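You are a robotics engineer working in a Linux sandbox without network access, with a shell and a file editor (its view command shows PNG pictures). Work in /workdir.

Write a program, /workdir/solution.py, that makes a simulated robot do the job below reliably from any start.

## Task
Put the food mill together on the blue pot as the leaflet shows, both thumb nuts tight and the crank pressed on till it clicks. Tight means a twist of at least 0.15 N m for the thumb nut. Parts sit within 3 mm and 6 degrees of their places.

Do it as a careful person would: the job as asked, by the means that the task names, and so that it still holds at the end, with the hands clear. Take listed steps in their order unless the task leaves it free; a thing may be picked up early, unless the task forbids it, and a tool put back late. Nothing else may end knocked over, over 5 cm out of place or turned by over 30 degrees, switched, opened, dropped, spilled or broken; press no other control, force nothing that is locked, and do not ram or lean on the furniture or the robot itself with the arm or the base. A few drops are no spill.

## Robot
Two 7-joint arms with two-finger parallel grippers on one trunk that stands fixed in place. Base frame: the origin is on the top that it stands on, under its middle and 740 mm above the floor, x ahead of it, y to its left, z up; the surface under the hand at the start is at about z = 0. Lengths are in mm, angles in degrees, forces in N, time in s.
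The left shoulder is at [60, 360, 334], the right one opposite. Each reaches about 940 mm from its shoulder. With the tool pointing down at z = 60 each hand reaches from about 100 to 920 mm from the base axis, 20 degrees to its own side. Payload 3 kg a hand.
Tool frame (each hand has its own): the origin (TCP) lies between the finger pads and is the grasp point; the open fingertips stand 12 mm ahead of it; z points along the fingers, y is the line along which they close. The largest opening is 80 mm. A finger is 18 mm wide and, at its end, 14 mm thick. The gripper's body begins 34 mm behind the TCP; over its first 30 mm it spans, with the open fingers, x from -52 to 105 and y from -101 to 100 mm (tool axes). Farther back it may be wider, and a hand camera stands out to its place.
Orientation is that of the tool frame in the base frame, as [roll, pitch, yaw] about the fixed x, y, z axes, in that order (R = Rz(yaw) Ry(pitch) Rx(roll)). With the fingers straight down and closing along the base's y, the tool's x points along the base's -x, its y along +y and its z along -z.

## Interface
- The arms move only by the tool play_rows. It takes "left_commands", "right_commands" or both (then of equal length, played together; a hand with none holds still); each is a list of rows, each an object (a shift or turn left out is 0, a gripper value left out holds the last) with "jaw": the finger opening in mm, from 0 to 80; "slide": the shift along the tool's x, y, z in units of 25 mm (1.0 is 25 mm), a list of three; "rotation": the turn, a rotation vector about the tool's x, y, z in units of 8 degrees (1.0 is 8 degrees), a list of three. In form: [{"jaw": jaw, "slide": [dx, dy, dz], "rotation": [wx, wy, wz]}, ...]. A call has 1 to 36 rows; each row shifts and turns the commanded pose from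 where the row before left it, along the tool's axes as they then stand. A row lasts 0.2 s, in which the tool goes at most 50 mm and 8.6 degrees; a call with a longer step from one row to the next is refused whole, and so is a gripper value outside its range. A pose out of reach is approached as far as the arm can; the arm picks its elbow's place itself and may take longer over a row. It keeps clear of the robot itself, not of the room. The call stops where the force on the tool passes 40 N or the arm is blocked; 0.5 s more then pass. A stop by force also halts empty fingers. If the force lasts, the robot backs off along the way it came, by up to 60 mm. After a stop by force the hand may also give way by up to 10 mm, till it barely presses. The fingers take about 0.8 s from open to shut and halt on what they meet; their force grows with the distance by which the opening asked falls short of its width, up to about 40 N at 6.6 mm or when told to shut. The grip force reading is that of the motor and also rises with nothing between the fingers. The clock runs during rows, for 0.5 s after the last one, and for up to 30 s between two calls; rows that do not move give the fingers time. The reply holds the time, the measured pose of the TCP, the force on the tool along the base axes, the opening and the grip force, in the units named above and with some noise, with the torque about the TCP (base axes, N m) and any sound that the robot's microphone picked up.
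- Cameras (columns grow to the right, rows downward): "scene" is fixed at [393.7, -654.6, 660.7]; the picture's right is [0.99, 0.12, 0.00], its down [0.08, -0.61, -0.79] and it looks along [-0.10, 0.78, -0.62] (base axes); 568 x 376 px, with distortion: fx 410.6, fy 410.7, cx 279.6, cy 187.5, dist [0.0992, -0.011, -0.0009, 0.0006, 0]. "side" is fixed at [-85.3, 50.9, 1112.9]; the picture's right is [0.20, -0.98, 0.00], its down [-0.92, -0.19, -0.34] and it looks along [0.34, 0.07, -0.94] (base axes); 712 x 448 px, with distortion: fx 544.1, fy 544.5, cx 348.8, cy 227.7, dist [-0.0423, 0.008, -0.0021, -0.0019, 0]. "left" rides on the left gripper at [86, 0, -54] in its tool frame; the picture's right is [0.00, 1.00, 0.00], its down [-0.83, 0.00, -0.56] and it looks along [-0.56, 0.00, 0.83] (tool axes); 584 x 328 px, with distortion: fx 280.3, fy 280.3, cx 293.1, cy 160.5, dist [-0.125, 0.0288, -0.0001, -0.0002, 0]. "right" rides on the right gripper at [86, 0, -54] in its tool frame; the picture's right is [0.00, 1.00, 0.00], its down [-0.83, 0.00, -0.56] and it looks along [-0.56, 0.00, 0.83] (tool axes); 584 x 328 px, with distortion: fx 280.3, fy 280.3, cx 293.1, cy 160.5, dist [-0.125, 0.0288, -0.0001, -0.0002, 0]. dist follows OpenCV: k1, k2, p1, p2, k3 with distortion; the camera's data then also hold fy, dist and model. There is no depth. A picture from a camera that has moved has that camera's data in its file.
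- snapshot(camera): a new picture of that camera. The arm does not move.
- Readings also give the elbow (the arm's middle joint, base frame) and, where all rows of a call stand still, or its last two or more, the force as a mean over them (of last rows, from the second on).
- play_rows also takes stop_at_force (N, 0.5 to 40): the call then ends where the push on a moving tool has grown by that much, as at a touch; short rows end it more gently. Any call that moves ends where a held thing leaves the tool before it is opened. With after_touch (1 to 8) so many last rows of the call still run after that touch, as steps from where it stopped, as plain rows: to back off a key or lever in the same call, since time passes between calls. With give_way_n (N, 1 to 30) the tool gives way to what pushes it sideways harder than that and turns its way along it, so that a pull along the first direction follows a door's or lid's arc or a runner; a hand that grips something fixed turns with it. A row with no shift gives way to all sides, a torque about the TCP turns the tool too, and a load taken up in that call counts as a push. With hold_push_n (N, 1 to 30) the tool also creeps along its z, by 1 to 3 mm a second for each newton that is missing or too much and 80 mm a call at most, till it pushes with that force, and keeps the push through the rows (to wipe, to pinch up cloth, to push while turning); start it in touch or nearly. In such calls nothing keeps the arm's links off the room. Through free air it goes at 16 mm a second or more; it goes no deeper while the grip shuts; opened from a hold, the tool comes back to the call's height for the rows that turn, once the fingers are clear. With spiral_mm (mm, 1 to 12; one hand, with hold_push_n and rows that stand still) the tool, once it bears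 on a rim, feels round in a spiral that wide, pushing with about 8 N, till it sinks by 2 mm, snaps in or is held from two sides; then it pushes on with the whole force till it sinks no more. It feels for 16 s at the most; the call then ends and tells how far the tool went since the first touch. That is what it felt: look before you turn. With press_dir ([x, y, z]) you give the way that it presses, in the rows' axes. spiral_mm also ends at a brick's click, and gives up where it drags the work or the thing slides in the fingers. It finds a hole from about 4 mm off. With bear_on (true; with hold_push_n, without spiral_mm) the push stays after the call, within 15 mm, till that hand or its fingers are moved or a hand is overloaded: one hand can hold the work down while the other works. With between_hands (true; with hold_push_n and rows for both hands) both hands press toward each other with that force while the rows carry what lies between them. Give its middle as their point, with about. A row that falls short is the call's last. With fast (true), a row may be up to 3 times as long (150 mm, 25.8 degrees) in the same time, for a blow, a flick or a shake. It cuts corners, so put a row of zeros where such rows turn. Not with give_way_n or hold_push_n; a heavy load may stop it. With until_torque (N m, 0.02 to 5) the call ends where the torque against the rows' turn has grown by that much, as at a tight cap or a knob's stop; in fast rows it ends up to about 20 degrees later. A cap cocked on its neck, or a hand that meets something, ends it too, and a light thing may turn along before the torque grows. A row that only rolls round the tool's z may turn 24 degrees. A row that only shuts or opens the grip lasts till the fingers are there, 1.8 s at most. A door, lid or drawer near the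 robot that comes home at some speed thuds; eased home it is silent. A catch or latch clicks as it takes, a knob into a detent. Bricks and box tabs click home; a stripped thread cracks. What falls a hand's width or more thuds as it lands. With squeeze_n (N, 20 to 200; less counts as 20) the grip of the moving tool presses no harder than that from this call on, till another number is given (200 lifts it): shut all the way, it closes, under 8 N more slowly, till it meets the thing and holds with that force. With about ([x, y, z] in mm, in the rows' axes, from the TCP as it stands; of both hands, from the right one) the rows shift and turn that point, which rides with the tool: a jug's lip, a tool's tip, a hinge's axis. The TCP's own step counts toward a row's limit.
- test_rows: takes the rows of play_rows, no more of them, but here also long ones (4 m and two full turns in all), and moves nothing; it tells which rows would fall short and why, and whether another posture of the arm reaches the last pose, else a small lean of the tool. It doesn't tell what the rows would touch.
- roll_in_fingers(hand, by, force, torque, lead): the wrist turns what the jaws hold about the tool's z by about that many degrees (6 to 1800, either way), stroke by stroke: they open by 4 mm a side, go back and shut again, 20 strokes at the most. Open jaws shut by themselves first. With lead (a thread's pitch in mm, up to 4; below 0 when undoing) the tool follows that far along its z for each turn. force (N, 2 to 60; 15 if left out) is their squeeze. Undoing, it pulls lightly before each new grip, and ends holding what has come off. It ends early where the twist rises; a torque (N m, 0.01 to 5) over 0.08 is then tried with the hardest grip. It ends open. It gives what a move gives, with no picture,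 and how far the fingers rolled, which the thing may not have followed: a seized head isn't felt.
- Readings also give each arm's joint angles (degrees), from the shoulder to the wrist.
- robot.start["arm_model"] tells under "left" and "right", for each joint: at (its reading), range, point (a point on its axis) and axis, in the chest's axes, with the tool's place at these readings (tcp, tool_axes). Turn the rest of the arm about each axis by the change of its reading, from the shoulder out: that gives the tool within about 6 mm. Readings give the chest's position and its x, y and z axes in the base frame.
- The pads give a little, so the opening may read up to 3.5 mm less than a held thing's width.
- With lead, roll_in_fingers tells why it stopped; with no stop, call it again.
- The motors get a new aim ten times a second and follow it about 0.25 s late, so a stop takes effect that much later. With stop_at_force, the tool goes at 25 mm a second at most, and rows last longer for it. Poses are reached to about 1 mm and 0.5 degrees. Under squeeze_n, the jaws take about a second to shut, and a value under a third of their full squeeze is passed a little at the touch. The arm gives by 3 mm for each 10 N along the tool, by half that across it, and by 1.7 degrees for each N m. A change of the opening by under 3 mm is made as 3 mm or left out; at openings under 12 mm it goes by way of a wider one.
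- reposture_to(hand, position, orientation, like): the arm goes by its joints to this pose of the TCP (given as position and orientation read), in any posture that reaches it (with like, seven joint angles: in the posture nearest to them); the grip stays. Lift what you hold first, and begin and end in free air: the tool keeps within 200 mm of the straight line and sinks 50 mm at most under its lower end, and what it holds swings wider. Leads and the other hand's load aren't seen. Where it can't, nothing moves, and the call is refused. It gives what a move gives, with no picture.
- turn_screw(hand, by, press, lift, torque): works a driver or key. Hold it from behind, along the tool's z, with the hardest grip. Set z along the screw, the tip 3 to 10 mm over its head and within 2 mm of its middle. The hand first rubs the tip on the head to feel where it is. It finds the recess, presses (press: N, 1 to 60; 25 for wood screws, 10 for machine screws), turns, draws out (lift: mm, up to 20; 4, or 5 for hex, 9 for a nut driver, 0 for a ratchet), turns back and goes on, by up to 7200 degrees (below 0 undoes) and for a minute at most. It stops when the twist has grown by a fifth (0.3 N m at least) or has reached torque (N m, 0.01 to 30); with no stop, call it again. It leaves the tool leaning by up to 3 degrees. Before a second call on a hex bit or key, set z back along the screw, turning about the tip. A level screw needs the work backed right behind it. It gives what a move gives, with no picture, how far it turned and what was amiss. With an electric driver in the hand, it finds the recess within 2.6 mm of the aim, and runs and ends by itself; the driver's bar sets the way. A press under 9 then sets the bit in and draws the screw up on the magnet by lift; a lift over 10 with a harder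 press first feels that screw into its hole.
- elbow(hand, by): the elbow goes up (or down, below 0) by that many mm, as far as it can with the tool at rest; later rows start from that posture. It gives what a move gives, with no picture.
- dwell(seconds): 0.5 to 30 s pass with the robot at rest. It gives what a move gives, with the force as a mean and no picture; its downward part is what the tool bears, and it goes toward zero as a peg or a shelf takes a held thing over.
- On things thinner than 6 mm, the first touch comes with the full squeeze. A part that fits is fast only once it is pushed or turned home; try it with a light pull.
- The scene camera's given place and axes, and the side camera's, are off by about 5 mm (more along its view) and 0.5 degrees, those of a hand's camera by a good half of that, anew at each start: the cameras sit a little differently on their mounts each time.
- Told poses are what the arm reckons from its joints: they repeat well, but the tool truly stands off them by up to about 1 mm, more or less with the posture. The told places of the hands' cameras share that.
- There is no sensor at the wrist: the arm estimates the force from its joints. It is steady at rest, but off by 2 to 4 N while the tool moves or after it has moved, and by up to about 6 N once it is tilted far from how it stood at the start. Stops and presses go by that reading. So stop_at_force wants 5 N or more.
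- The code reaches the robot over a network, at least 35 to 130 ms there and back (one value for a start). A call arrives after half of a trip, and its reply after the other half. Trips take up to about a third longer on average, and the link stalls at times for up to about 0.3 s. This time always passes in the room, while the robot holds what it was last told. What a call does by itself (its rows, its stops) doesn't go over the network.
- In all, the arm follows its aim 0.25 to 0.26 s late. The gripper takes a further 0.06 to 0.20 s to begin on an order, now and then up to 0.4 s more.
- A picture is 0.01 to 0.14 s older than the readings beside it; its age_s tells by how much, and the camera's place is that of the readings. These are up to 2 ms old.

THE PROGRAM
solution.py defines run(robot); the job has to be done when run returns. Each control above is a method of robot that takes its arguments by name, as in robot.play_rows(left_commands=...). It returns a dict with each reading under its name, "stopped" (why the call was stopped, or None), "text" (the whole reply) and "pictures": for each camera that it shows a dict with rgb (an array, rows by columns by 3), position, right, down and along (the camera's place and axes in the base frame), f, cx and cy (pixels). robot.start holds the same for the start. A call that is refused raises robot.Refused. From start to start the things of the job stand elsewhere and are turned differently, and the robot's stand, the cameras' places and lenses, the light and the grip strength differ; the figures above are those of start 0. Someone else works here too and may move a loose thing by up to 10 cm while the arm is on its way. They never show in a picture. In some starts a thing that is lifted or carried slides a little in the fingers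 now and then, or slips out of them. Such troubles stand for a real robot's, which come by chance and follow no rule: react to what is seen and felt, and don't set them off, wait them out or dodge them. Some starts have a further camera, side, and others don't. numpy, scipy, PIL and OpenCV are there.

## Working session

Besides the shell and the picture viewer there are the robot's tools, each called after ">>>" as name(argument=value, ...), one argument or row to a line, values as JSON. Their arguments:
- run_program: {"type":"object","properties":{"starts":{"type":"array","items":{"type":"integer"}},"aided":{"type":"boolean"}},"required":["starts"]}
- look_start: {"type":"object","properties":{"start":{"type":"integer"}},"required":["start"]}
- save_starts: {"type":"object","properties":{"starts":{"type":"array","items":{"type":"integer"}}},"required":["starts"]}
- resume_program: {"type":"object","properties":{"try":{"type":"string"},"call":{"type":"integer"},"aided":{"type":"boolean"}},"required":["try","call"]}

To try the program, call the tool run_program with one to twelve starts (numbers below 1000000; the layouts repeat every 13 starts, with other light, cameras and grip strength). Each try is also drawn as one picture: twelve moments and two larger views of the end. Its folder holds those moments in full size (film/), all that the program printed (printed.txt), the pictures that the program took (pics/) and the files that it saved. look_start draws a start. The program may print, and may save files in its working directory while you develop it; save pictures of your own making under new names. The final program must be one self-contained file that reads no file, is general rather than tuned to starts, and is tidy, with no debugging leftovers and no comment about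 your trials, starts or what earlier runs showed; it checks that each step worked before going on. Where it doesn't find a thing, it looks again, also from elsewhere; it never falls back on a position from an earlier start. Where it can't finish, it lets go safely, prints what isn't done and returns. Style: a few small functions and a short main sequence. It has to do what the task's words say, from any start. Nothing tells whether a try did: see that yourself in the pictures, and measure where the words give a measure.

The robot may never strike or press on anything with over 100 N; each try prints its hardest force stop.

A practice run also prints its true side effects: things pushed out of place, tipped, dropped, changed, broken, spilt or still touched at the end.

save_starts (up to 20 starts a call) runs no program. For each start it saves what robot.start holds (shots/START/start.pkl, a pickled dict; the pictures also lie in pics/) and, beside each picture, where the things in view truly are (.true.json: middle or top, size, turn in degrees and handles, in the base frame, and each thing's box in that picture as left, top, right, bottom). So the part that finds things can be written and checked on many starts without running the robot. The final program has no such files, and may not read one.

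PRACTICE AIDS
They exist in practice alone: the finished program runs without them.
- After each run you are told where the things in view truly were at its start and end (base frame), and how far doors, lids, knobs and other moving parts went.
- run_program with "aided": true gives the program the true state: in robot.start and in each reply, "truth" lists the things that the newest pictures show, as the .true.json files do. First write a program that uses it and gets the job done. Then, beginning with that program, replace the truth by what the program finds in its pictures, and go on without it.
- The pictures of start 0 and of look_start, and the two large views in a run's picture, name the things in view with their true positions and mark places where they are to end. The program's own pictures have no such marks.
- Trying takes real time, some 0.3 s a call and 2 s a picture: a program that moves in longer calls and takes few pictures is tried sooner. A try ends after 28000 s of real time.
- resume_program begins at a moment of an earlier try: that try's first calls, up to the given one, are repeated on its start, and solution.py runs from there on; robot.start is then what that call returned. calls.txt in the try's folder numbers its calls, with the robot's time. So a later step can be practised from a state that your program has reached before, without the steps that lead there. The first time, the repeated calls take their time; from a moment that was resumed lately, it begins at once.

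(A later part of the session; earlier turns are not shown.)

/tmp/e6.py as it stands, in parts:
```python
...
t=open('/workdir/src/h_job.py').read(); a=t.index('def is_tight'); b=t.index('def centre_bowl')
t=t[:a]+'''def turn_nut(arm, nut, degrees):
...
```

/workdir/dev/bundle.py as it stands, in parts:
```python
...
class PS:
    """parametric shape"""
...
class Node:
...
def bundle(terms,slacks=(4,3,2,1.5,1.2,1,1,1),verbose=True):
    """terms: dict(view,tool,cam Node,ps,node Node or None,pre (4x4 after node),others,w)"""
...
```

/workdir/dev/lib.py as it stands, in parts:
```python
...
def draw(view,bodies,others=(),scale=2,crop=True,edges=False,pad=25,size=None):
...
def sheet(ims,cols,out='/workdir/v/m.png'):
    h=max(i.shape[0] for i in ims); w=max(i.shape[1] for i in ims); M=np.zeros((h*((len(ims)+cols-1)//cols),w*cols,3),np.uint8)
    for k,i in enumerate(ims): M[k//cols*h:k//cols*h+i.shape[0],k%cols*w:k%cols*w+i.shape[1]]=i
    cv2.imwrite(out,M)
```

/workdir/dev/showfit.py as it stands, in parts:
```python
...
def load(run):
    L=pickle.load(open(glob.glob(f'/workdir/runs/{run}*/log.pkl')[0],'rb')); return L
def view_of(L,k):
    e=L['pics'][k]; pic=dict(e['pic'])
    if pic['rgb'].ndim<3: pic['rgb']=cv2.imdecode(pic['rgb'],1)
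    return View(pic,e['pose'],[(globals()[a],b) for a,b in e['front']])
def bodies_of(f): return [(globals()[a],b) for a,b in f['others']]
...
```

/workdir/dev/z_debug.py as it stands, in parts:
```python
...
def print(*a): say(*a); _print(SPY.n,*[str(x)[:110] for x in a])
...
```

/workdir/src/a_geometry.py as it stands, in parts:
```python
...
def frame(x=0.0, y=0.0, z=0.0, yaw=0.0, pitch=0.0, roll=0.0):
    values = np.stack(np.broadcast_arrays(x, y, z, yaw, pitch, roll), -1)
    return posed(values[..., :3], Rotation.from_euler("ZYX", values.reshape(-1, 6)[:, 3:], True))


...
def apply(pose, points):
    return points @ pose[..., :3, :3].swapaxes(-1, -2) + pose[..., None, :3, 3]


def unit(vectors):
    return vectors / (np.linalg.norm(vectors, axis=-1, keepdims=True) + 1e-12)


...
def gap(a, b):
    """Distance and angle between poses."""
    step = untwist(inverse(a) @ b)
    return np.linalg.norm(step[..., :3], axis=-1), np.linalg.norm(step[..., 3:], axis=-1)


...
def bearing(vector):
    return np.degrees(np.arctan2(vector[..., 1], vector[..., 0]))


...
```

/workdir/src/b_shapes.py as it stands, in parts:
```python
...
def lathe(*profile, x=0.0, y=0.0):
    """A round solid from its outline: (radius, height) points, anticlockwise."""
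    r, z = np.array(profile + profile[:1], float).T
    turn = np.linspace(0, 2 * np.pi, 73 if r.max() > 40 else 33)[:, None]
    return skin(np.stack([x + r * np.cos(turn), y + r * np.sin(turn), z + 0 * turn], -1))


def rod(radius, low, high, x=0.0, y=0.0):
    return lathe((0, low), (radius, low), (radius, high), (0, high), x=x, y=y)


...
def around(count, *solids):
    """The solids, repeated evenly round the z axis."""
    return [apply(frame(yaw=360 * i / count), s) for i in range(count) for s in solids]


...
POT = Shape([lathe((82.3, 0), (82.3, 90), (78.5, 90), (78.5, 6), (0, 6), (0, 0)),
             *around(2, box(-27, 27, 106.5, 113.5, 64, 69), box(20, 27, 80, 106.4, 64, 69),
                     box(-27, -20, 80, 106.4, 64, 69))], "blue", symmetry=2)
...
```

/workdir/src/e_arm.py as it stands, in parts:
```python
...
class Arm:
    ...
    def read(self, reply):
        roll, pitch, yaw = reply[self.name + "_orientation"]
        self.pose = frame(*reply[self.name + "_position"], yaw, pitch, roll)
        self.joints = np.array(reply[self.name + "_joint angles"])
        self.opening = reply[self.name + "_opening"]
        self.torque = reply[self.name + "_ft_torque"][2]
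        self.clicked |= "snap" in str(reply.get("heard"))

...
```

```bash
cd /workdir && cat dev/showfit.py dev/bundle.py dev/t14.py dev/fake.py dev/ed.py dev/build.py; ls runs | tail -30
```

```text
exec(open('/workdir/dev/lib.py').read())
def load(run):
    L=pickle.load(open(glob.glob(f'/workdir/runs/{run}*/log.pkl')[0],'rb')); return L
def view_of(L,k):
    e=L['pics'][k]; pic=dict(e['pic'])
    if pic['rgb'].ndim<3: pic['rgb']=cv2.imdecode(pic['rgb'],1)
    return View(pic,e['pose'],[(globals()[a],b) for a,b in e['front']])
def bodies_of(f): return [(globals()[a],b) for a,b in f['others']]
if __name__=='__main__':
    L=load(sys.argv[1]); ims=[]; ns=list(map(int,sys.argv[2:])); cols=1 if len(ns)==1 else 2 if len(ns)<5 else 3
    for n in ns:
        f=L['fits'][n]; v=view_of(L,f['views'][-1])
        im=draw(v,[(globals()[f['shape']],f['pose'])],bodies_of(f),size=(1400//cols,900//cols),pad=40); cv2.putText(im,f"{n} {f['shape']} {f['score']:.2f}",(5,18),0,.6,(0,255,255),2); ims.append(im)
    sheet(ims,cols)
exec(open('/workdir/dev/lib.py').read())
class PS:
    """parametric shape"""
    def __init__(s,name,fn,p,free=None,sig=3.):
        s.name,s.fn,s.p=name,fn,dict(p); s.free=list(p) if free is None else free; s.p0=dict(p); s.sig=sig; s.make()
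    def make(s):
        sol=s.fn(**s.p); sh=Shape.__new__(Shape); faces=np.concatenate(sol)
        n=unit(np.cross(faces[:,2]-faces[:,0],faces[:,3]-faces[:,1])); real=np.linalg.norm(n,axis=1)>.5
        sh.faces,sh.normals=faces[real],n[real]; sh.trace_edges(); s.shape=sh
        st,en=sh.faces.reshape(-1,3),np.roll(sh.faces,-1,1).reshape(-1,3)
        twin=cKDTree(np.c_[st,en]).query(np.c_[en,st])[1]; c=np.ceil(np.linalg.norm(en-st,axis=1)/4-1e-6).astype(int); c[twin<=np.arange(len(twin))]=0
        edge=np.repeat(np.arange(len(c)),c); fr=((np.arange(len(edge))-(np.cumsum(c)-c)[edge]+.5)/c[edge])[:,None]
        D=[]
        for k in s.free:
            f=np.concatenate(s.fn(**dict(s.p,**{k:s.p[k]+.01})))[real]
            D.append((f.reshape(-1,3)[edge]*(1-fr)+np.roll(f,-1,1).reshape(-1,3)[edge]*fr-sh.middles)/.01)
        s.D=np.stack(D,-1) if D else np.zeros((len(edge),3,0)); s.tree=cKDTree(np.c_[sh.middles,sh.pieces])
class Node:
    def __init__(s,pose,sig,pivot=None): s.p0=pose; s.sig=np.array(sig,float); s.x=np.zeros(6)
    @property
    def pose(s): return s.p0@twist(s.x)
def bundle(terms,slacks=(4,3,2,1.5,1.2,1,1,1),verbose=True):
    """terms: dict(view,tool,cam Node,ps,node Node or None,pre (4x4 after node),others,w)"""
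    nodes={}; n=0
    for t in terms:
        for o,k in ((t['cam'],6),(t['node'],6),(t['ps'],len(t['ps'].free))):
            if id(o) not in nodes: nodes[id(o)]=(o,n,k); n+=k
    for slack in slacks:
        A=np.zeros((n,n)); b=np.zeros(n); stat={}
        for o,i,k in nodes.values():
            if isinstance(o,Node): w=1/o.sig**2; x=o.x
            else: w=np.full(k,1/o.sig**2); x=np.array([o.p[q]-o.p0[q] for q in o.free])
            A[range(i,i+k),range(i,i+k)]+=w; b[i:i+k]-=w*x
        for t in terms:
            v=t['view']; v.pose=t['tool']@t['cam'].pose; ps=t['ps']; npose=t['node'].pose; pose=npose@t.get('pre',np.eye(4))
            m,p,w=v.outline(ps.shape,pose,t.get('others',[]))
            if len(m)==0: continue
            idx=ps.tree.query(np.c_[m,p])[1]; px,al=v.trace(pose,m,p); miss,near=v.edges.query(edge_keys(px,al)); ac=unit(al[:,::-1]*(1,-1))
            e=((v.edges.data[near,:2]-px)*ac).sum(1); Xc=apply(inverse(v.pose)@pose,m)
            gc=np.c_[FOCAL*ac,((LENS[:2,2]-px)*ac).sum(1)]/Xc[:,2:]; gw=gc@v.pose[:3,:3].T; gn=gw@npose[:3,:3]; Xn=apply(t.get('pre',np.eye(4)),m)
            J=np.c_[-gc,-np.radians(np.cross(Xc,gc)),gn,np.radians(np.cross(Xn,gn)),np.einsum('ij,ijk->ik',gw@pose[:3,:3],ps.D[idx])]
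            cols=np.concatenate([np.arange(nodes[id(o)][1],nodes[id(o)][1]+nodes[id(o)][2]) for o in (t['cam'],t['node'],ps)])
            k=np.exp(-.5*(miss/slack)**2); tr=w*k*t.get('w',1.)
            A[np.ix_(cols,cols)]+=J.T*tr@J; b[cols]+=J.T*tr@e
            s=stat.setdefault(ps.name,np.zeros(4)); s+=w.sum(),(w*np.exp(-.5*(miss/1.5)**2)).sum(),(w*k*e*e).sum(),(w*k).sum()
        dx=np.linalg.solve(A,b)
        for o,i,k in nodes.values():
            if isinstance(o,Node): o.x=o.x+dx[i:i+k]
            elif k:
                for q,dq in zip(o.free,dx[i:i+k]): o.p[q]+=dq
                o.make()
    sd=np.sqrt(np.diag(np.linalg.inv(A)))
    if verbose:
        for o,i,k in nodes.values():
            if isinstance(o,PS):
                s=stat[o.name]; print(o.name,f'score {s[1]/s[0]:.3f} rms {np.sqrt(s[2]/s[3]):.3f}',', '.join(f'{q}={o.p[q]:.2f}'+(f'(±{sd[i+j]:.1f})' if sd[i+j]>.1 else '') for j,q in enumerate(o.free)))
def truth_pose(t):
    c=t['centre']; n=t['name']; y=t.get('yaw',0)
    if n=='mill paddle': return frame(c[0],c[1],0,y)@frame(yaw=-38)@frame(-3.97)@frame(yaw=38)
    if n=='mill crank': T=frame(c[0],c[1],c[2],y,-2,91)@frame(-30.35,0,-19.5); return T
    return frame(c[0],c[1],14 if n=='cross bar' else 0,y)
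exec(open('/workdir/dev/showfit.py').read().split("if __name__")[0]); exec(open('/workdir/dev/bundle.py').read())
ps=PS('nut',lambda R,Rt,H,zk,rc,rh:[lathe((rh,0),(rc,0),(rc,zk),(R,zk),(Rt,H),(rh,H))],dict(R=12.7,Rt=12.6,H=16,zk=6,rc=7,rh=3.6))
terms=[]
for run,groups in {'030_start5':[[81,82],[84],[99,100],[102],[94],[127]],'030_start6':[[83,84],[86],[109,110],[112],[105],[131],[81]],'030_start0':[[95,96]]}.items():
    L=load(run)
    for g in groups:
        f=L['fits'][g[-1]]; cam=Node(np.eye(4),[.2,.2,.3,.03,.03,.03])
        if f['pivot'] is not None: node=Node(f['prior'],[.5,.5,.5,.2,.2,.2])
        else: p=f['pose']; node=Node(frame(*p[:2,3],0 if p[2,3]<50 else 149),[3,3,.4 if p[2,3]<50 else 1,.2,.2,.2])
        for n in g:
            f=L['fits'][n]; v=view_of(L,f['views'][-1]); terms.append(dict(view=v,tool=v.pose,cam=Node(np.eye(4),[.3,.3,.3,.03,.03,.03]),ps=ps,node=node,others=bodies_of(f),n=n))
bundle(terms,slacks=(3,2,2,1.5,1.2,1,1,1,1,1))
for t in terms: print(t['n'],t['node'].x[:3],end='; ')
sheet([draw(t['view'],[(ps.shape,t['node'].pose)],t['others'],size=(450,450),pad=12) for t in [terms[i] for i in (1,2,6,10,13,15)]],3)
exec(open('/workdir/dev/bundle.py').read())
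import json
NAMES={'leaflet':'leaflet','pot':'enamel pot','bowl':'mill bowl','sieve disc':'sieve disc','paddle':'mill paddle','spacer':'spacer sleeve','cross bar':'cross bar','thumb nut':'thumb nut','crank':'mill crank'}
class Fake:
    Refused=KeyError
    def __init__(s,start): s.start=start
def fake_scene(n):
    """kinematic stand-in with perfect sight"""
    d=survey_data(100+(n-9)%13) if (n-9)%13<12 else None
    if d is None:
        st=pickle.load(open(f'shots/{n}/start.pkl','rb')); th={}
        for f in glob.glob(f'/workdir/shots/{n}/pics/*.true.json'):
            for t in json.load(open(f))['things']: th[(t['name'],tuple(t['centre']))]=t
        truth=list(th.values())
    else: st,truth=d['start'],d['truth']
    sc=Scene(Fake(st)); left=list(truth)
    for t in sc.things:
        k=next(x for x in left if x['name']==NAMES[t.name]); left.remove(k); t.put(truth_pose(k))
    sc.bar_rest.put(raised(sc.bar.pose,-14)); sc.surveys=1
    L=sc.leaflet.pose
    try: sc.table=pickle.load(open('v/tables.pkl','rb'))[n]
    except Exception: sc.table=np.zeros(CELLS,bool); sc.table[55:260,90:410]=True
    return sc
def _follow(self,poses,*a,**k):
    for p in poses:
        for q in line(self.pose,p,40,9):
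            self.joints=self.solve(self.solve(self.joints[None],q[None]),q[None])[0]
        self.pose=p
    if not np.isfinite(self.posture(self.joints[None],self.pose[None])[0][0]): print('    !! short',self.name,self.pose[:3,3],self.joints)
Arm.follow=_follow
def _reposture(s,T,j):
    if s.load and VERB: print('    (overhead carry)',s.load.name)
    j=np.array(j,float)[None]
    for i in range(3): j=s.solve(j,T[None])
    s.joints=j[0]; s.pose=T
Arm.reposture=_reposture
def why(arm,starts,joints,stages,opening,obs):
    for tools in arm.sweep(starts,stages[0],8): joints=arm.solve(joints,tools)
    out=[[] for _ in joints]
    for tools in stages:
        joints=arm.solve(arm.solve(joints,tools),tools); c,links=arm.posture(joints,tools); B=arm.hand_balls(opening)
        rl=(obs.query(links)[0]-56).min(1); C=apply(tools,B[:,:3]); rh=obs.query(C)[0]-B[:,3]; rt=(C[...,2]-B[:,3]).min(1)
        for k in range(len(joints)): out[k].append((c[k],rl[k],rh[k].min(),rt[k],rh[k].argmin()))
    return [f'{desc(arm,stages[-1][k])} strain {max(x[0] for x in o):.1f} links {min(x[1] for x in o):.0f} hand {min(x[2] for x in o):.0f} at {B[min(o,key=lambda x:x[2])[4]].round()} table {min(x[3] for x in o):.0f} j {joints[k].round()}' for k,o in enumerate(out)],np.array([min(min(x[1],x[2],x[3]) for x in o) for o in out])
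Arm.feel=lambda s,g,step=2,force=6:(s.follow([g]),False)[1]
def _jaws(s,o):
    if o>0: s.load=None
    s.opening=min(o,80) if o>0 else getattr(s,'expect',0)
Arm.jaws=_jaws; Arm.look=lambda s:None
Scene.track=lambda *a,**k:None; Scene.track_load=lambda *a:True
_grasp=grasp
def grasp(arm,part,grip): arm.expect=part.width; _grasp(arm,part,grip)
def check_seat(scene,arm,part,turn): part.put(aim(part,turn,0),part.seat.base)
def desc(arm,T): p=arm.polar(T); return f'(r{p[1]:.0f} z{p[2]:.0f} s{p[3]:.0f} l{p[4]:.0f})'
_plan=plan
def plan(scene,part,goals,*a):
    t=time.time(); p=_plan(scene,part,goals,*a)
    if VERB and (p is None or p.cost>6 or len(goals)>20): print('   ',part.name,'seat' if len(goals)<20 else 'shift',f'{time.time()-t:.1f}s',None if p is None else f'{p.cost:.1f} {p.arm.name} {desc(p.arm,part.pose@p.grip)} -> {desc(p.arm,goals[p.goal]@p.grip)}')
    return p
VERB=True
def play_job(sc):
    for arm in sc.arms:
        for leg in arm.climb(): arm.follow(leg)
    park(sc)
    try: make_room(sc)
    except Setback as e: print('    SETBACK',e)
    for part in (sc.bowl,sc.disc,sc.paddle,sc.spacer,sc.bar,*sc.nuts,sc.crank):
        try:
            park(sc)
            if part is sc.crank:
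                f=plan(sc,sc.bowl,sc.bowl.pose[None],np.zeros(1),(45,0),47); approach(sc,f.arm,sc.bowl,f.grip); park(sc)
            mount(sc,part)
            if part in sc.nuts:
                park(sc); arm,st=plan_stroke(sc,part.places()[0][:3,3]+(0,0,9),40,28); (len(st)<28 or tilt(st[0]@DOWN)>1) and print('    stroke',arm.name,len(st)*8,desc(arm,st[0])); arm.jaws(40); travel(sc,arm,raised(st[len(st)//2],50))
        except Setback as e:
            print('    SETBACK',e); part.put(part.places()[0],part.seat.base)
            for arm in sc.arms:
                arm.load=None
                for leg in arm.climb(): arm.follow(leg)
if __name__=='__main__':
    for n in map(int,sys.argv[1:]): print('layout',n); play_job(fake_scene(n))
def sub(f,a,b):
    f='/workdir/src/'+f if '/' not in f else f
    t=open(f).read(); assert t.count(a)==1,(f,t.count(a),a); open(f,'w').write(t.replace(a,b))
import glob,sys
parts=sorted(glob.glob('/workdir/src/[a-y]_*.py'))
text=''.join(open(f).read() for f in parts)
for extra in sys.argv[1:]: text+='\n\n'+open(extra).read()
open('/workdir/solution.py','w').write(text); print(len(text.splitlines()),'lines')
025_start1
026_start1
027_start1
028_start1
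029_start0
029_start5
029_start6
030_start0
030_start5
030_start6
030_start9
031_start1
031_start5
031_start9
032_start1
032_start9
033_start0
034_start0
035_start0
035_start1
035_start10
035_start6
035_start7
035_start9
036_start11
036_start12
036_start2
036_start3
036_start4
036_start8
```

```bash
cd /workdir && cat dev/lib.py; grep -h "POT" runs/036_start3/log.txt | head -30; grep -h STEP runs/036_start3/log.txt
```

```text
import glob,pickle,time,sys
for _f in sorted(glob.glob('/workdir/src/[a-y]_*.py')): exec(compile(open(_f).read(),_f,'exec'))
np.set_printoptions(precision=2,suppress=True,linewidth=200)
MOUNT0=frame(86,0,-54)@frame(pitch=-34.2)@frame(yaw=90)
def survey_data(s): return pickle.load(open(glob.glob(f'/workdir/runs/022_start{s}/s1.pkl')[0],'rb'))
def draw(view,bodies,others=(),scale=2,crop=True,edges=False,pad=25,size=None):
    pts=[]
    for sh,po in bodies:
        m,p,w=view.outline(sh,po,[b for b in list(bodies)+list(others) if b[1] is not po]); px,al=view.trace(po,m,p)
        ok=view.edges.query(edge_keys(px,al))[0]<1.5 if len(px) else np.zeros(0,bool); pts.append((px,al,ok))
    P=np.vstack([p[0] for p in pts]); l,t,r,b=0,0,*CANVAS
    if crop and len(P): l,t=np.maximum(P.min(0)-pad,0).astype(int); r,b=np.minimum(P.max(0)+pad,CANVAS).astype(int)
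    if size: scale=min(size[0]/(r-l),size[1]/(b-t))
    im=cv2.resize(view.rgb.clip(0,255).astype(np.uint8)[t:b,l:r,::-1],None,fx=scale,fy=scale,interpolation=cv2.INTER_CUBIC)
    f=lambda u:tuple(np.int32(((u-(l,t)+.5)*scale-.5)*16))
    if edges:
        for e in view.edges.data: cv2.circle(im,f(e[:2]),8,(255,255,0),-1,cv2.LINE_AA,4)
    for px,al,ok in pts:
        for u,a,k in zip(px,al,ok): cv2.line(im,f(u-a*.25),f(u+a*.25),(0,255,0) if k else (255,0,255),1,cv2.LINE_AA,4)
    return im
def sheet(ims,cols,out='/workdir/v/m.png'):
    h=max(i.shape[0] for i in ims); w=max(i.shape[1] for i in ims); M=np.zeros((h*((len(ims)+cols-1)//cols),w*cols,3),np.uint8)
    for k,i in enumerate(ims): M[k//cols*h:k//cols*h+i.shape[0],k%cols*w:k%cols*w+i.shape[1]]=i
    cv2.imwrite(out,M)
[55 76s]   search POT [622.4  83.4   0.7] yaw 172 tilt 1
[69 132s]     fit#8 POT 0.74 d [ 1.2 -1.3  0.3] [-0.1 -0.7 -0.2] at [623.7  82.1   0.3] tilt 0.7
[71 135s]     fit#12 POT 0.70 d [ 0.4 -0.3  1. ] [-0.3 -0.9  0.4] at [624.1  81.8   1. ] tilt 0.9
[75 142s]     fit#16 POT 0.72 d [0.1 0.  0.7] [-0.2 -1.  -1. ] at [624.2  81.8   0.7] tilt 1.0
[78 145s]     fit#17 POT 0.62 d [0.3 0.1 0.6] [ 0.1 -1.4  1.3] at [624.5  81.9   0.6] tilt 1.4
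[682 1343s]     fit#135 POT 0.67 d [-2.   2.7  1.6] [ 1.6 -0.4  0.6] at [622.5  84.7   1.6] tilt 1.6
[696 1363s]     fit#139 POT 0.56 d [-0.1 -0.3  1.4] [ 1.4 -0.2 -1.4] at [622.4  84.4   1.4] tilt 1.4
[775 1516s]   search FULL_POT [622.8  82.8   0.4] yaw 172 tilt 0
[0 0s] STEP 1 make_room []
[55 76s] STEP 2 mount bowl [('bowl', 925.0, 89.0, 48.0, -67.0), (' pot', 622.0, 82.0, 45.0, 172.0)]
[78 145s] STEP 3 mount sieve disc [('bowl', 623.0, 82.0, 108.0, -8.0), (' pot', 622.0, 82.0, 45.0, 172.0)]
[104 203s] STEP 4 mount paddle [('bowl', 623.0, 82.0, 108.0, -8.0), (' pot', 622.0, 82.0, 45.0, 172.0)]
[132 258s] STEP 5 mount spacer [('bowl', 623.0, 82.0, 108.0, -8.0), (' pot', 622.0, 82.0, 45.0, 172.0)]
[160 316s] STEP 6 mount cross bar [('bowl', 623.0, 82.0, 108.0, -8.0), (' pot', 622.0, 82.0, 45.0, 172.0)]
[186 362s] STEP 7 mount thumb nut [('bowl', 623.0, 82.0, 108.0, -8.0), (' pot', 622.0, 82.0, 45.0, 172.0)]
[214 414s] STEP 8 tighten thumb nut [('bowl', 623.0, 82.0, 108.0, -8.0), (' pot', 622.0, 82.0, 45.0, 172.0)]
[418 828s] STEP 9 mount thumb nut [('bowl', 622.0, 80.0, 108.0, -11.0), (' pot', 622.0, 82.0, 45.0, 172.0)]
[448 885s] STEP 10 tighten thumb nut [('bowl', 622.0, 80.0, 108.0, -11.0), (' pot', 622.0, 82.0, 45.0, 172.0)]
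[669 1317s] STEP 11 centre_bowl [('bowl', 622.0, 84.0, 108.0, -15.0), (' pot', 622.0, 82.0, 45.0, 172.0)]
[696 1363s] STEP 12 mount crank [('bowl', 622.0, 81.0, 108.0, -8.0), (' pot', 622.0, 82.0, 45.0, 172.0)]
[842 1678s] STEP 13 press_crank [('bowl', 622.0, 81.0, 108.0, -8.0), (' pot', 622.0, 82.0, 45.0, 172.0)]
[854 1708s] STEP 14 park [('bowl', 622.0, 81.0, 108.0, -8.0), (' pot', 622.0, 82.0, 45.0, 172.0)]
```

```bash
cd /workdir && export OMP_NUM_THREADS=1 OPENBLAS_NUM_THREADS=1 && cat > dev/t19.py <<'E'
exec(open('/workdir/dev/showfit.py').read().split("if __name__")[0])
ims=[]
for run,ns in {'036_start3':[8,135],'036_start4':[],'036_start12':[]}.items():
    L=load(run)
    if not ns: ns=[i for i,f in enumerate(L['fits']) if f['shape']=='POT'][-2:-1]
    for n in ns:
        f=L['fits'][n]; v=view_of(L,f['views'][0])
        ims.append(draw(v,[(POT,f['pose'])],bodies_of(f),size=(900,700),pad=20))
sheet(ims,2)
E
python dev/t19.py
```

```text
(no output)
```

View /workdir/v/m.png

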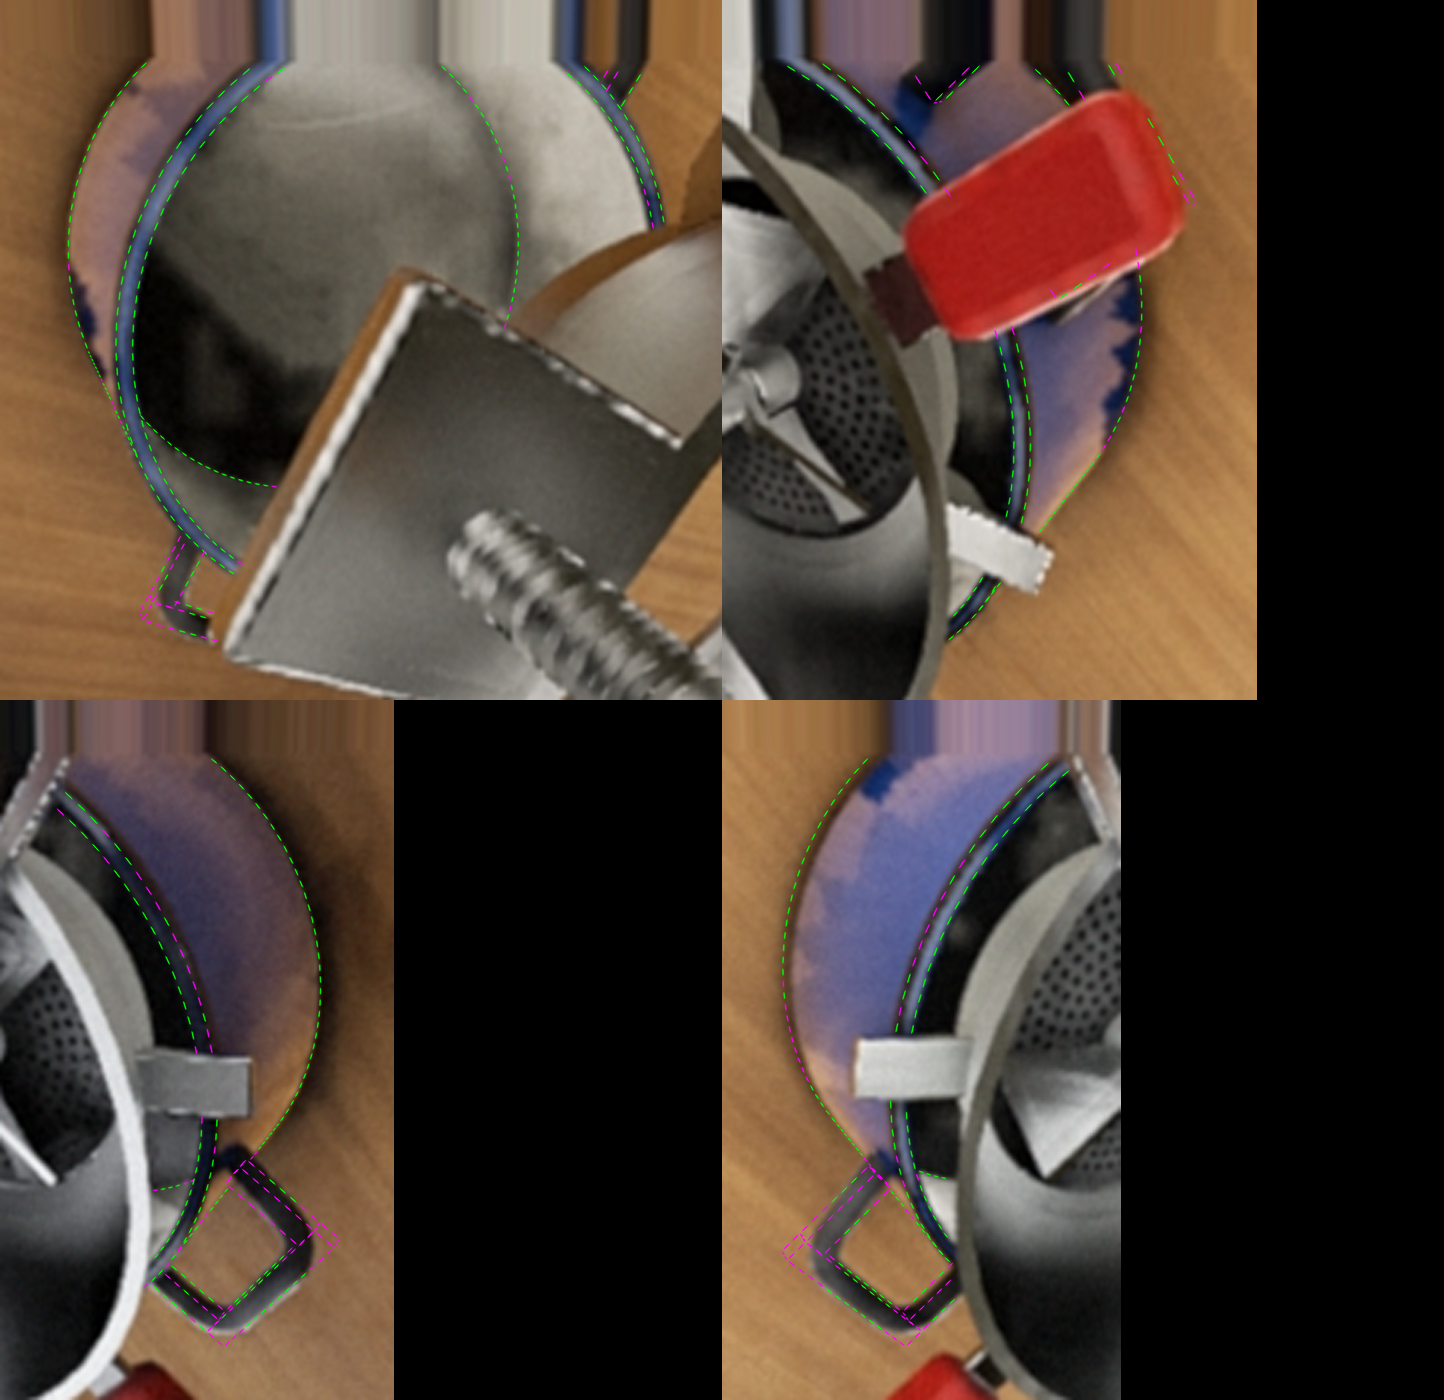

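```bash
cd /workdir && export OMP_NUM_THREADS=1 OPENBLAS_NUM_THREADS=1 && cat > dev/t20.py <<'E'
exec(open('/workdir/dev/showfit.py').read().split("if __name__")[0]); exec(open('/workdir/dev/bundle.py').read())
def pot(R0,R1,Rb,rb,zb,Ri,zf,hx,hy,hz,hr,hc,hr2):
    bead=[(Rb+rb*np.cos(a),zb+rb*np.sin(a)) for a in np.radians(np.arange(-60,241,30))]
    return [lathe((R0,0),(R1,zb-4),*bead,(Ri,zf),(0,zf),(0,0)),
      *around(2,apply(frame(0,hy,hz,pitch=90),rod(hr2,-hc,hc)),*(apply(frame(x,0,hz,roll=-90),rod(hr,78,hy)) for x in (-hx,hx)))]
ps=PS('pot',pot,dict(R0=82.3,R1=82,Rb=80.6,rb=2.8,zb=88.5,Ri=78.5,zf=6,hx=22.5,hy=110,hz=68,hr=4,hc=23,hr2=4),sig=2)
terms=[]; nodes={}
for run in ['036_start3','036_start4','036_start8','036_start11','036_start12','036_start2','035_start0','035_start1','035_start6','035_start7','035_start9','035_start10']:
    try: L=load(run)
    except Exception: continue
    seen=set()
    for n,f in enumerate(L['fits']):
        if f['shape']!='POT': continue
        for k in f['views']:
            if k in seen: continue
            seen.add(k)
            tr=[x for x in L['pics'][k]['truth'] if x['name']=='enamel pot']
            if not tr: continue
            c=tr[0]['centre']; T=frame(c[0],c[1],0,tr[0]['yaw'])
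            if gap(T,f['pose'])[0]>6: continue
            node=nodes.setdefault((run,*c),Node(T,[.5,.5,.4,.1,.1,.4]))
            v=view_of(L,k); v.rgb=v.rgb.clip(0,255).astype(np.uint8)
            terms.append(dict(view=v,tool=v.pose,cam=Node(np.eye(4),[.3,.3,.5,.05,.05,.05]),ps=ps,node=node,others=bodies_of(f),n=(run,n),T=T))
    del L
print(len(terms))
pickle.dump([{k:t[k] for k in ('view','others','n','T','tool')} for t in terms],open('v/potviews.pkl','wb'))
bundle(terms,slacks=(3,2,2,1.5,1.2,1,1,1,1,1))
for k,nd in nodes.items(): print(k,nd.x)
sheet([draw(t['view'],[(ps.shape,t['node'].pose)],t['others'],size=(700,700),pad=12) for t in [terms[i] for i in (0,4,12,20)]],2)
E
time python dev/t20.py
```

```text
74
pot score 0.712 rms 0.543 R0=81.61, R1=82.31, Rb=80.69, rb=2.27, zb=88.39, Ri=78.63, zf=6.48(±0.2), hx=24.04, hy=110.17, hz=68.12, hr=3.68, hc=23.16(±0.2), hr2=3.48
('036_start3', 622.0, 82.0, 45.0) [ 0.46 -1.46  0.36 -0.46 -0.26  0.59]
('036_start4', 543.0, 151.0, 45.0) [-1.27 -0.05 -0.34 -0.23  0.71  0.96]
('036_start8', 357.0, -197.0, 45.0) [-0.35 -0.21 -0.15  0.07  0.08  0.24]
('036_start11', 281.0, 173.0, 45.0) [-0.75  0.12 -0.59 -0.    0.74 -0.13]
('036_start11', 282.0, 173.0, 45.0) [ 1.51 -0.36 -0.72  0.2  -0.42  0.6 ]
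('036_start12', 266.0, 187.0, 45.0) [ 1.05 -0.36  0.22 -0.04 -0.37  0.8 ]
('036_start2', 468.0, 1.0, 45.0) [ 0.24  0.29  0.09  0.52 -0.08 -0.09]
('035_start0', 182.0, 146.0, 45.0) [-0.22  0.56 -0.34  0.28  0.42  0.46]
('035_start1', 318.0, -279.0, 45.0) [-0.23 -0.52  0.01 -0.11  0.16  0.45]
('035_start6', 524.0, 20.0, 45.0) [ 0.2   0.88  0.39  0.08  0.03 -0.25]
('035_start7', 204.0, 196.0, 45.0) [-0.36 -0.3   0.52 -0.03 -0.09  0.67]
('035_start9', 505.0, -18.0, 45.0) [-0.35  0.31  0.29 -0.16 -0.02 -0.26]
('035_start10', 318.0, -279.0, 45.0) [-0.23 -0.52  0.01 -0.11  0.16  0.45]
real	0m14.800s
user	0m14.357s
sys	0m0.765s
```

View /workdir/v/m.png

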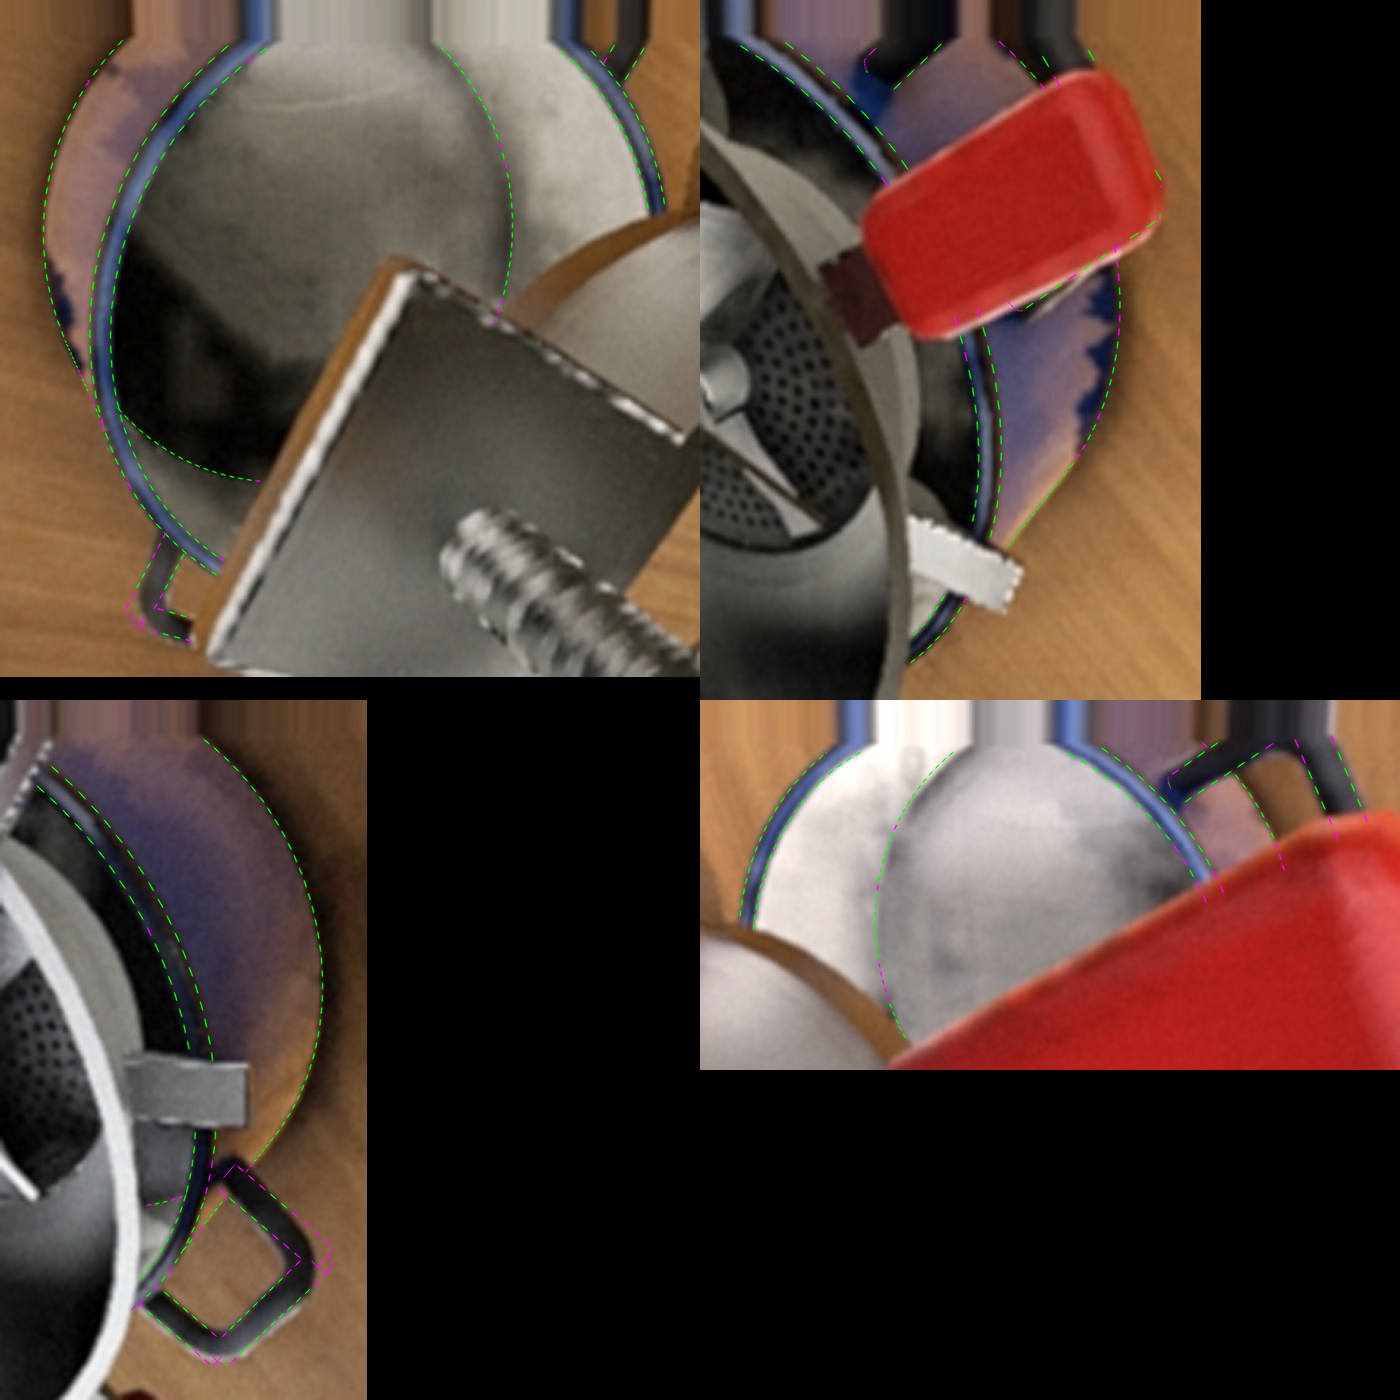

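```bash
cd /workdir && export OMP_NUM_THREADS=1 OPENBLAS_NUM_THREADS=1 && cat > dev/t20b.py <<'E'
exec(open('/workdir/dev/showfit.py').read().split("if __name__")[0]); exec(open('/workdir/dev/bundle.py').read())
def tube(a,b,r):
    a,b=np.array(a,float),np.array(b,float); d=b-a
    return apply(frame(*a,bearing(d),np.degrees(np.arccos(unit(d)[2]))),lathe((0,0),(r,0),(r,1),(0,1))*(1,1,np.linalg.norm(d)))
def pot(R0,z0,R1,Rb,rb,zb,Ri,zf,hx0,hx1,hy,hz0,hz,hr):
    bead=[(Rb+rb*np.cos(a),zb+rb*np.sin(a)) for a in np.radians(np.arange(-60,241,30))]
    return [lathe((R0,z0),(R1,zb-4),*bead,(Ri,zf),(0,zf),(0,z0)),
      *around(2,tube((-hx1,hy,hz),(hx1,hy,hz),hr),*(tube((s*hx0,77,hz0),(s*hx1,hy,hz),hr) for s in (1,-1)))]
ps=PS('pot',pot,dict(R0=82,z0=0,R1=82,Rb=80.6,rb=2.4,zb=88.5,Ri=78.5,zf=6,hx0=26,hx1=21,hy=110,hz0=68,hz=68,hr=3.7),sig=1)
terms=pickle.load(open('v/potviews.pkl','rb')); nodes={}; cams={}
for t in terms:
    key=(t['n'][0],*t['T'][:2,3],t['n'][1]>60)
    t['node']=nodes.setdefault(key,Node(t['T'],[.5,.5,.05,.002,.002,.3])); t['cam']=cams.setdefault(key,Node(np.eye(4),[.3,.3,.5,.2,.2,.2])); t['ps']=ps; t['w']=.05
bundle(terms,slacks=(3,2,2,1.5,1.2,1,1,1,1,1))
for k,nd in nodes.items(): print(k,nd.x,cams[k].x)
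sheet([draw(t['view'],[(ps.shape,t['node'].pose)],t['others'],size=(700,700),pad=12) for t in [terms[i] for i in (0,4,12,20)]],2)
E
time python dev/t20b.py
```

```text
pot score 0.776 rms 0.484 R0=82.10(±0.1), z0=4.71(±0.4), R1=82.35(±0.2), Rb=80.93, rb=2.27, zb=87.69(±0.1), Ri=78.87(±0.3), zf=5.66(±0.5), hx0=25.99, hx1=21.57(±0.1), hy=109.77(±0.1), hz0=65.83(±0.3), hz=69.12(±0.2), hr=3.81
('036_start3', np.float64(622.0), np.float64(82.0), False) [-0.27 -0.29 -0.    0.   -0.   -0.04] [-0.11  0.08 -0.15 -0.01 -0.11  0.06]
('036_start3', np.float64(622.0), np.float64(82.0), True) [-0.03 -0.7   0.    0.   -0.    0.22] [ 0.23 -0.14 -0.06  0.04  0.1   0.06]
('036_start4', np.float64(543.0), np.float64(151.0), False) [ 0.21  0.21 -0.   -0.   -0.    0.37] [-0.05  0.18 -0.15  0.15  0.08 -0.01]
('036_start4', np.float64(543.0), np.float64(151.0), True) [ 0.12  0.29  0.   -0.   -0.    0.27] [0.07 0.04 0.22 0.04 0.09 0.06]
('036_start8', np.float64(357.0), np.float64(-197.0), False) [-0.25 -0.43  0.    0.   -0.   -0.04] [ 0.16 -0.05 -0.21  0.01  0.08 -0.09]
('036_start11', np.float64(281.0), np.float64(173.0), False) [ 0.13  0.24  0.   -0.    0.   -0.23] [-0.06 -0.04  0.21  0.09  0.14  0.04]
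('036_start11', np.float64(281.0), np.float64(173.0), True) [ 0.21  0.08 -0.   -0.    0.    0.03] [ 0.12  0.11 -0.11 -0.    0.05  0.09]
('036_start11', np.float64(282.0), np.float64(173.0), True) [ 0.62 -0.15 -0.01  0.    0.    0.06] [ 0.17  0.25 -0.04  0.   -0.2  -0.02]
('036_start12', np.float64(266.0), np.float64(187.0), False) [-0.2   0.07 -0.   -0.    0.    0.11] [-0.01 -0.04 -0.16  0.12 -0.16  0.12]
('036_start12', np.float64(266.0), np.float64(187.0), True) [ 0.01  0.21 -0.   -0.    0.    0.31] [ 0.08  0.04 -0.03 -0.05 -0.28  0.04]
('036_start2', np.float64(468.0), np.float64(1.0), False) [-0.43 -0.25  0.01  0.   -0.   -0.11] [-0.27 -0.07  0.25 -0.02  0.02  0.19]
('036_start2', np.float64(468.0), np.float64(1.0), True) [ 0.2  -0.18 -0.    0.    0.    0.13] [-0.06  0.08  0.    0.04  0.06  0.04]
('035_start0', np.float64(182.0), np.float64(146.0), False) [ 0.05 -0.01 -0.    0.   -0.    0.07] [ 0.02  0.04 -0.03  0.02  0.06  0.1 ]
('035_start1', np.float64(318.0), np.float64(-279.0), False) [-0.29 -0.41  0.    0.   -0.    0.29] [ 0.18 -0.04 -0.16  0.07 -0.01 -0.01]
('035_start6', np.float64(524.0), np.float64(20.0), False) [ 0.06  0.27  0.   -0.    0.   -0.06] [ 0.03  0.07  0.2   0.03 -0.11 -0.04]
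('035_start7', np.float64(204.0), np.float64(196.0), False) [-0.64  0.03  0.01  0.   -0.    0.12] [-0.29 -0.18  0.09  0.06 -0.18  0.05]
('035_start9', np.float64(505.0), np.float64(-18.0), False) [-0.17  0.12  0.   -0.   -0.   -0.14] [ 0.03  0.06  0.1   0.02  0.12 -0.14]
('035_start10', np.float64(318.0), np.float64(-279.0), False) [-0.29 -0.41  0.    0.   -0.    0.29] [ 0.18 -0.04 -0.16  0.07 -0.01 -0.01]
real	0m11.614s
user	0m11.450s
sys	0m0.120s
```

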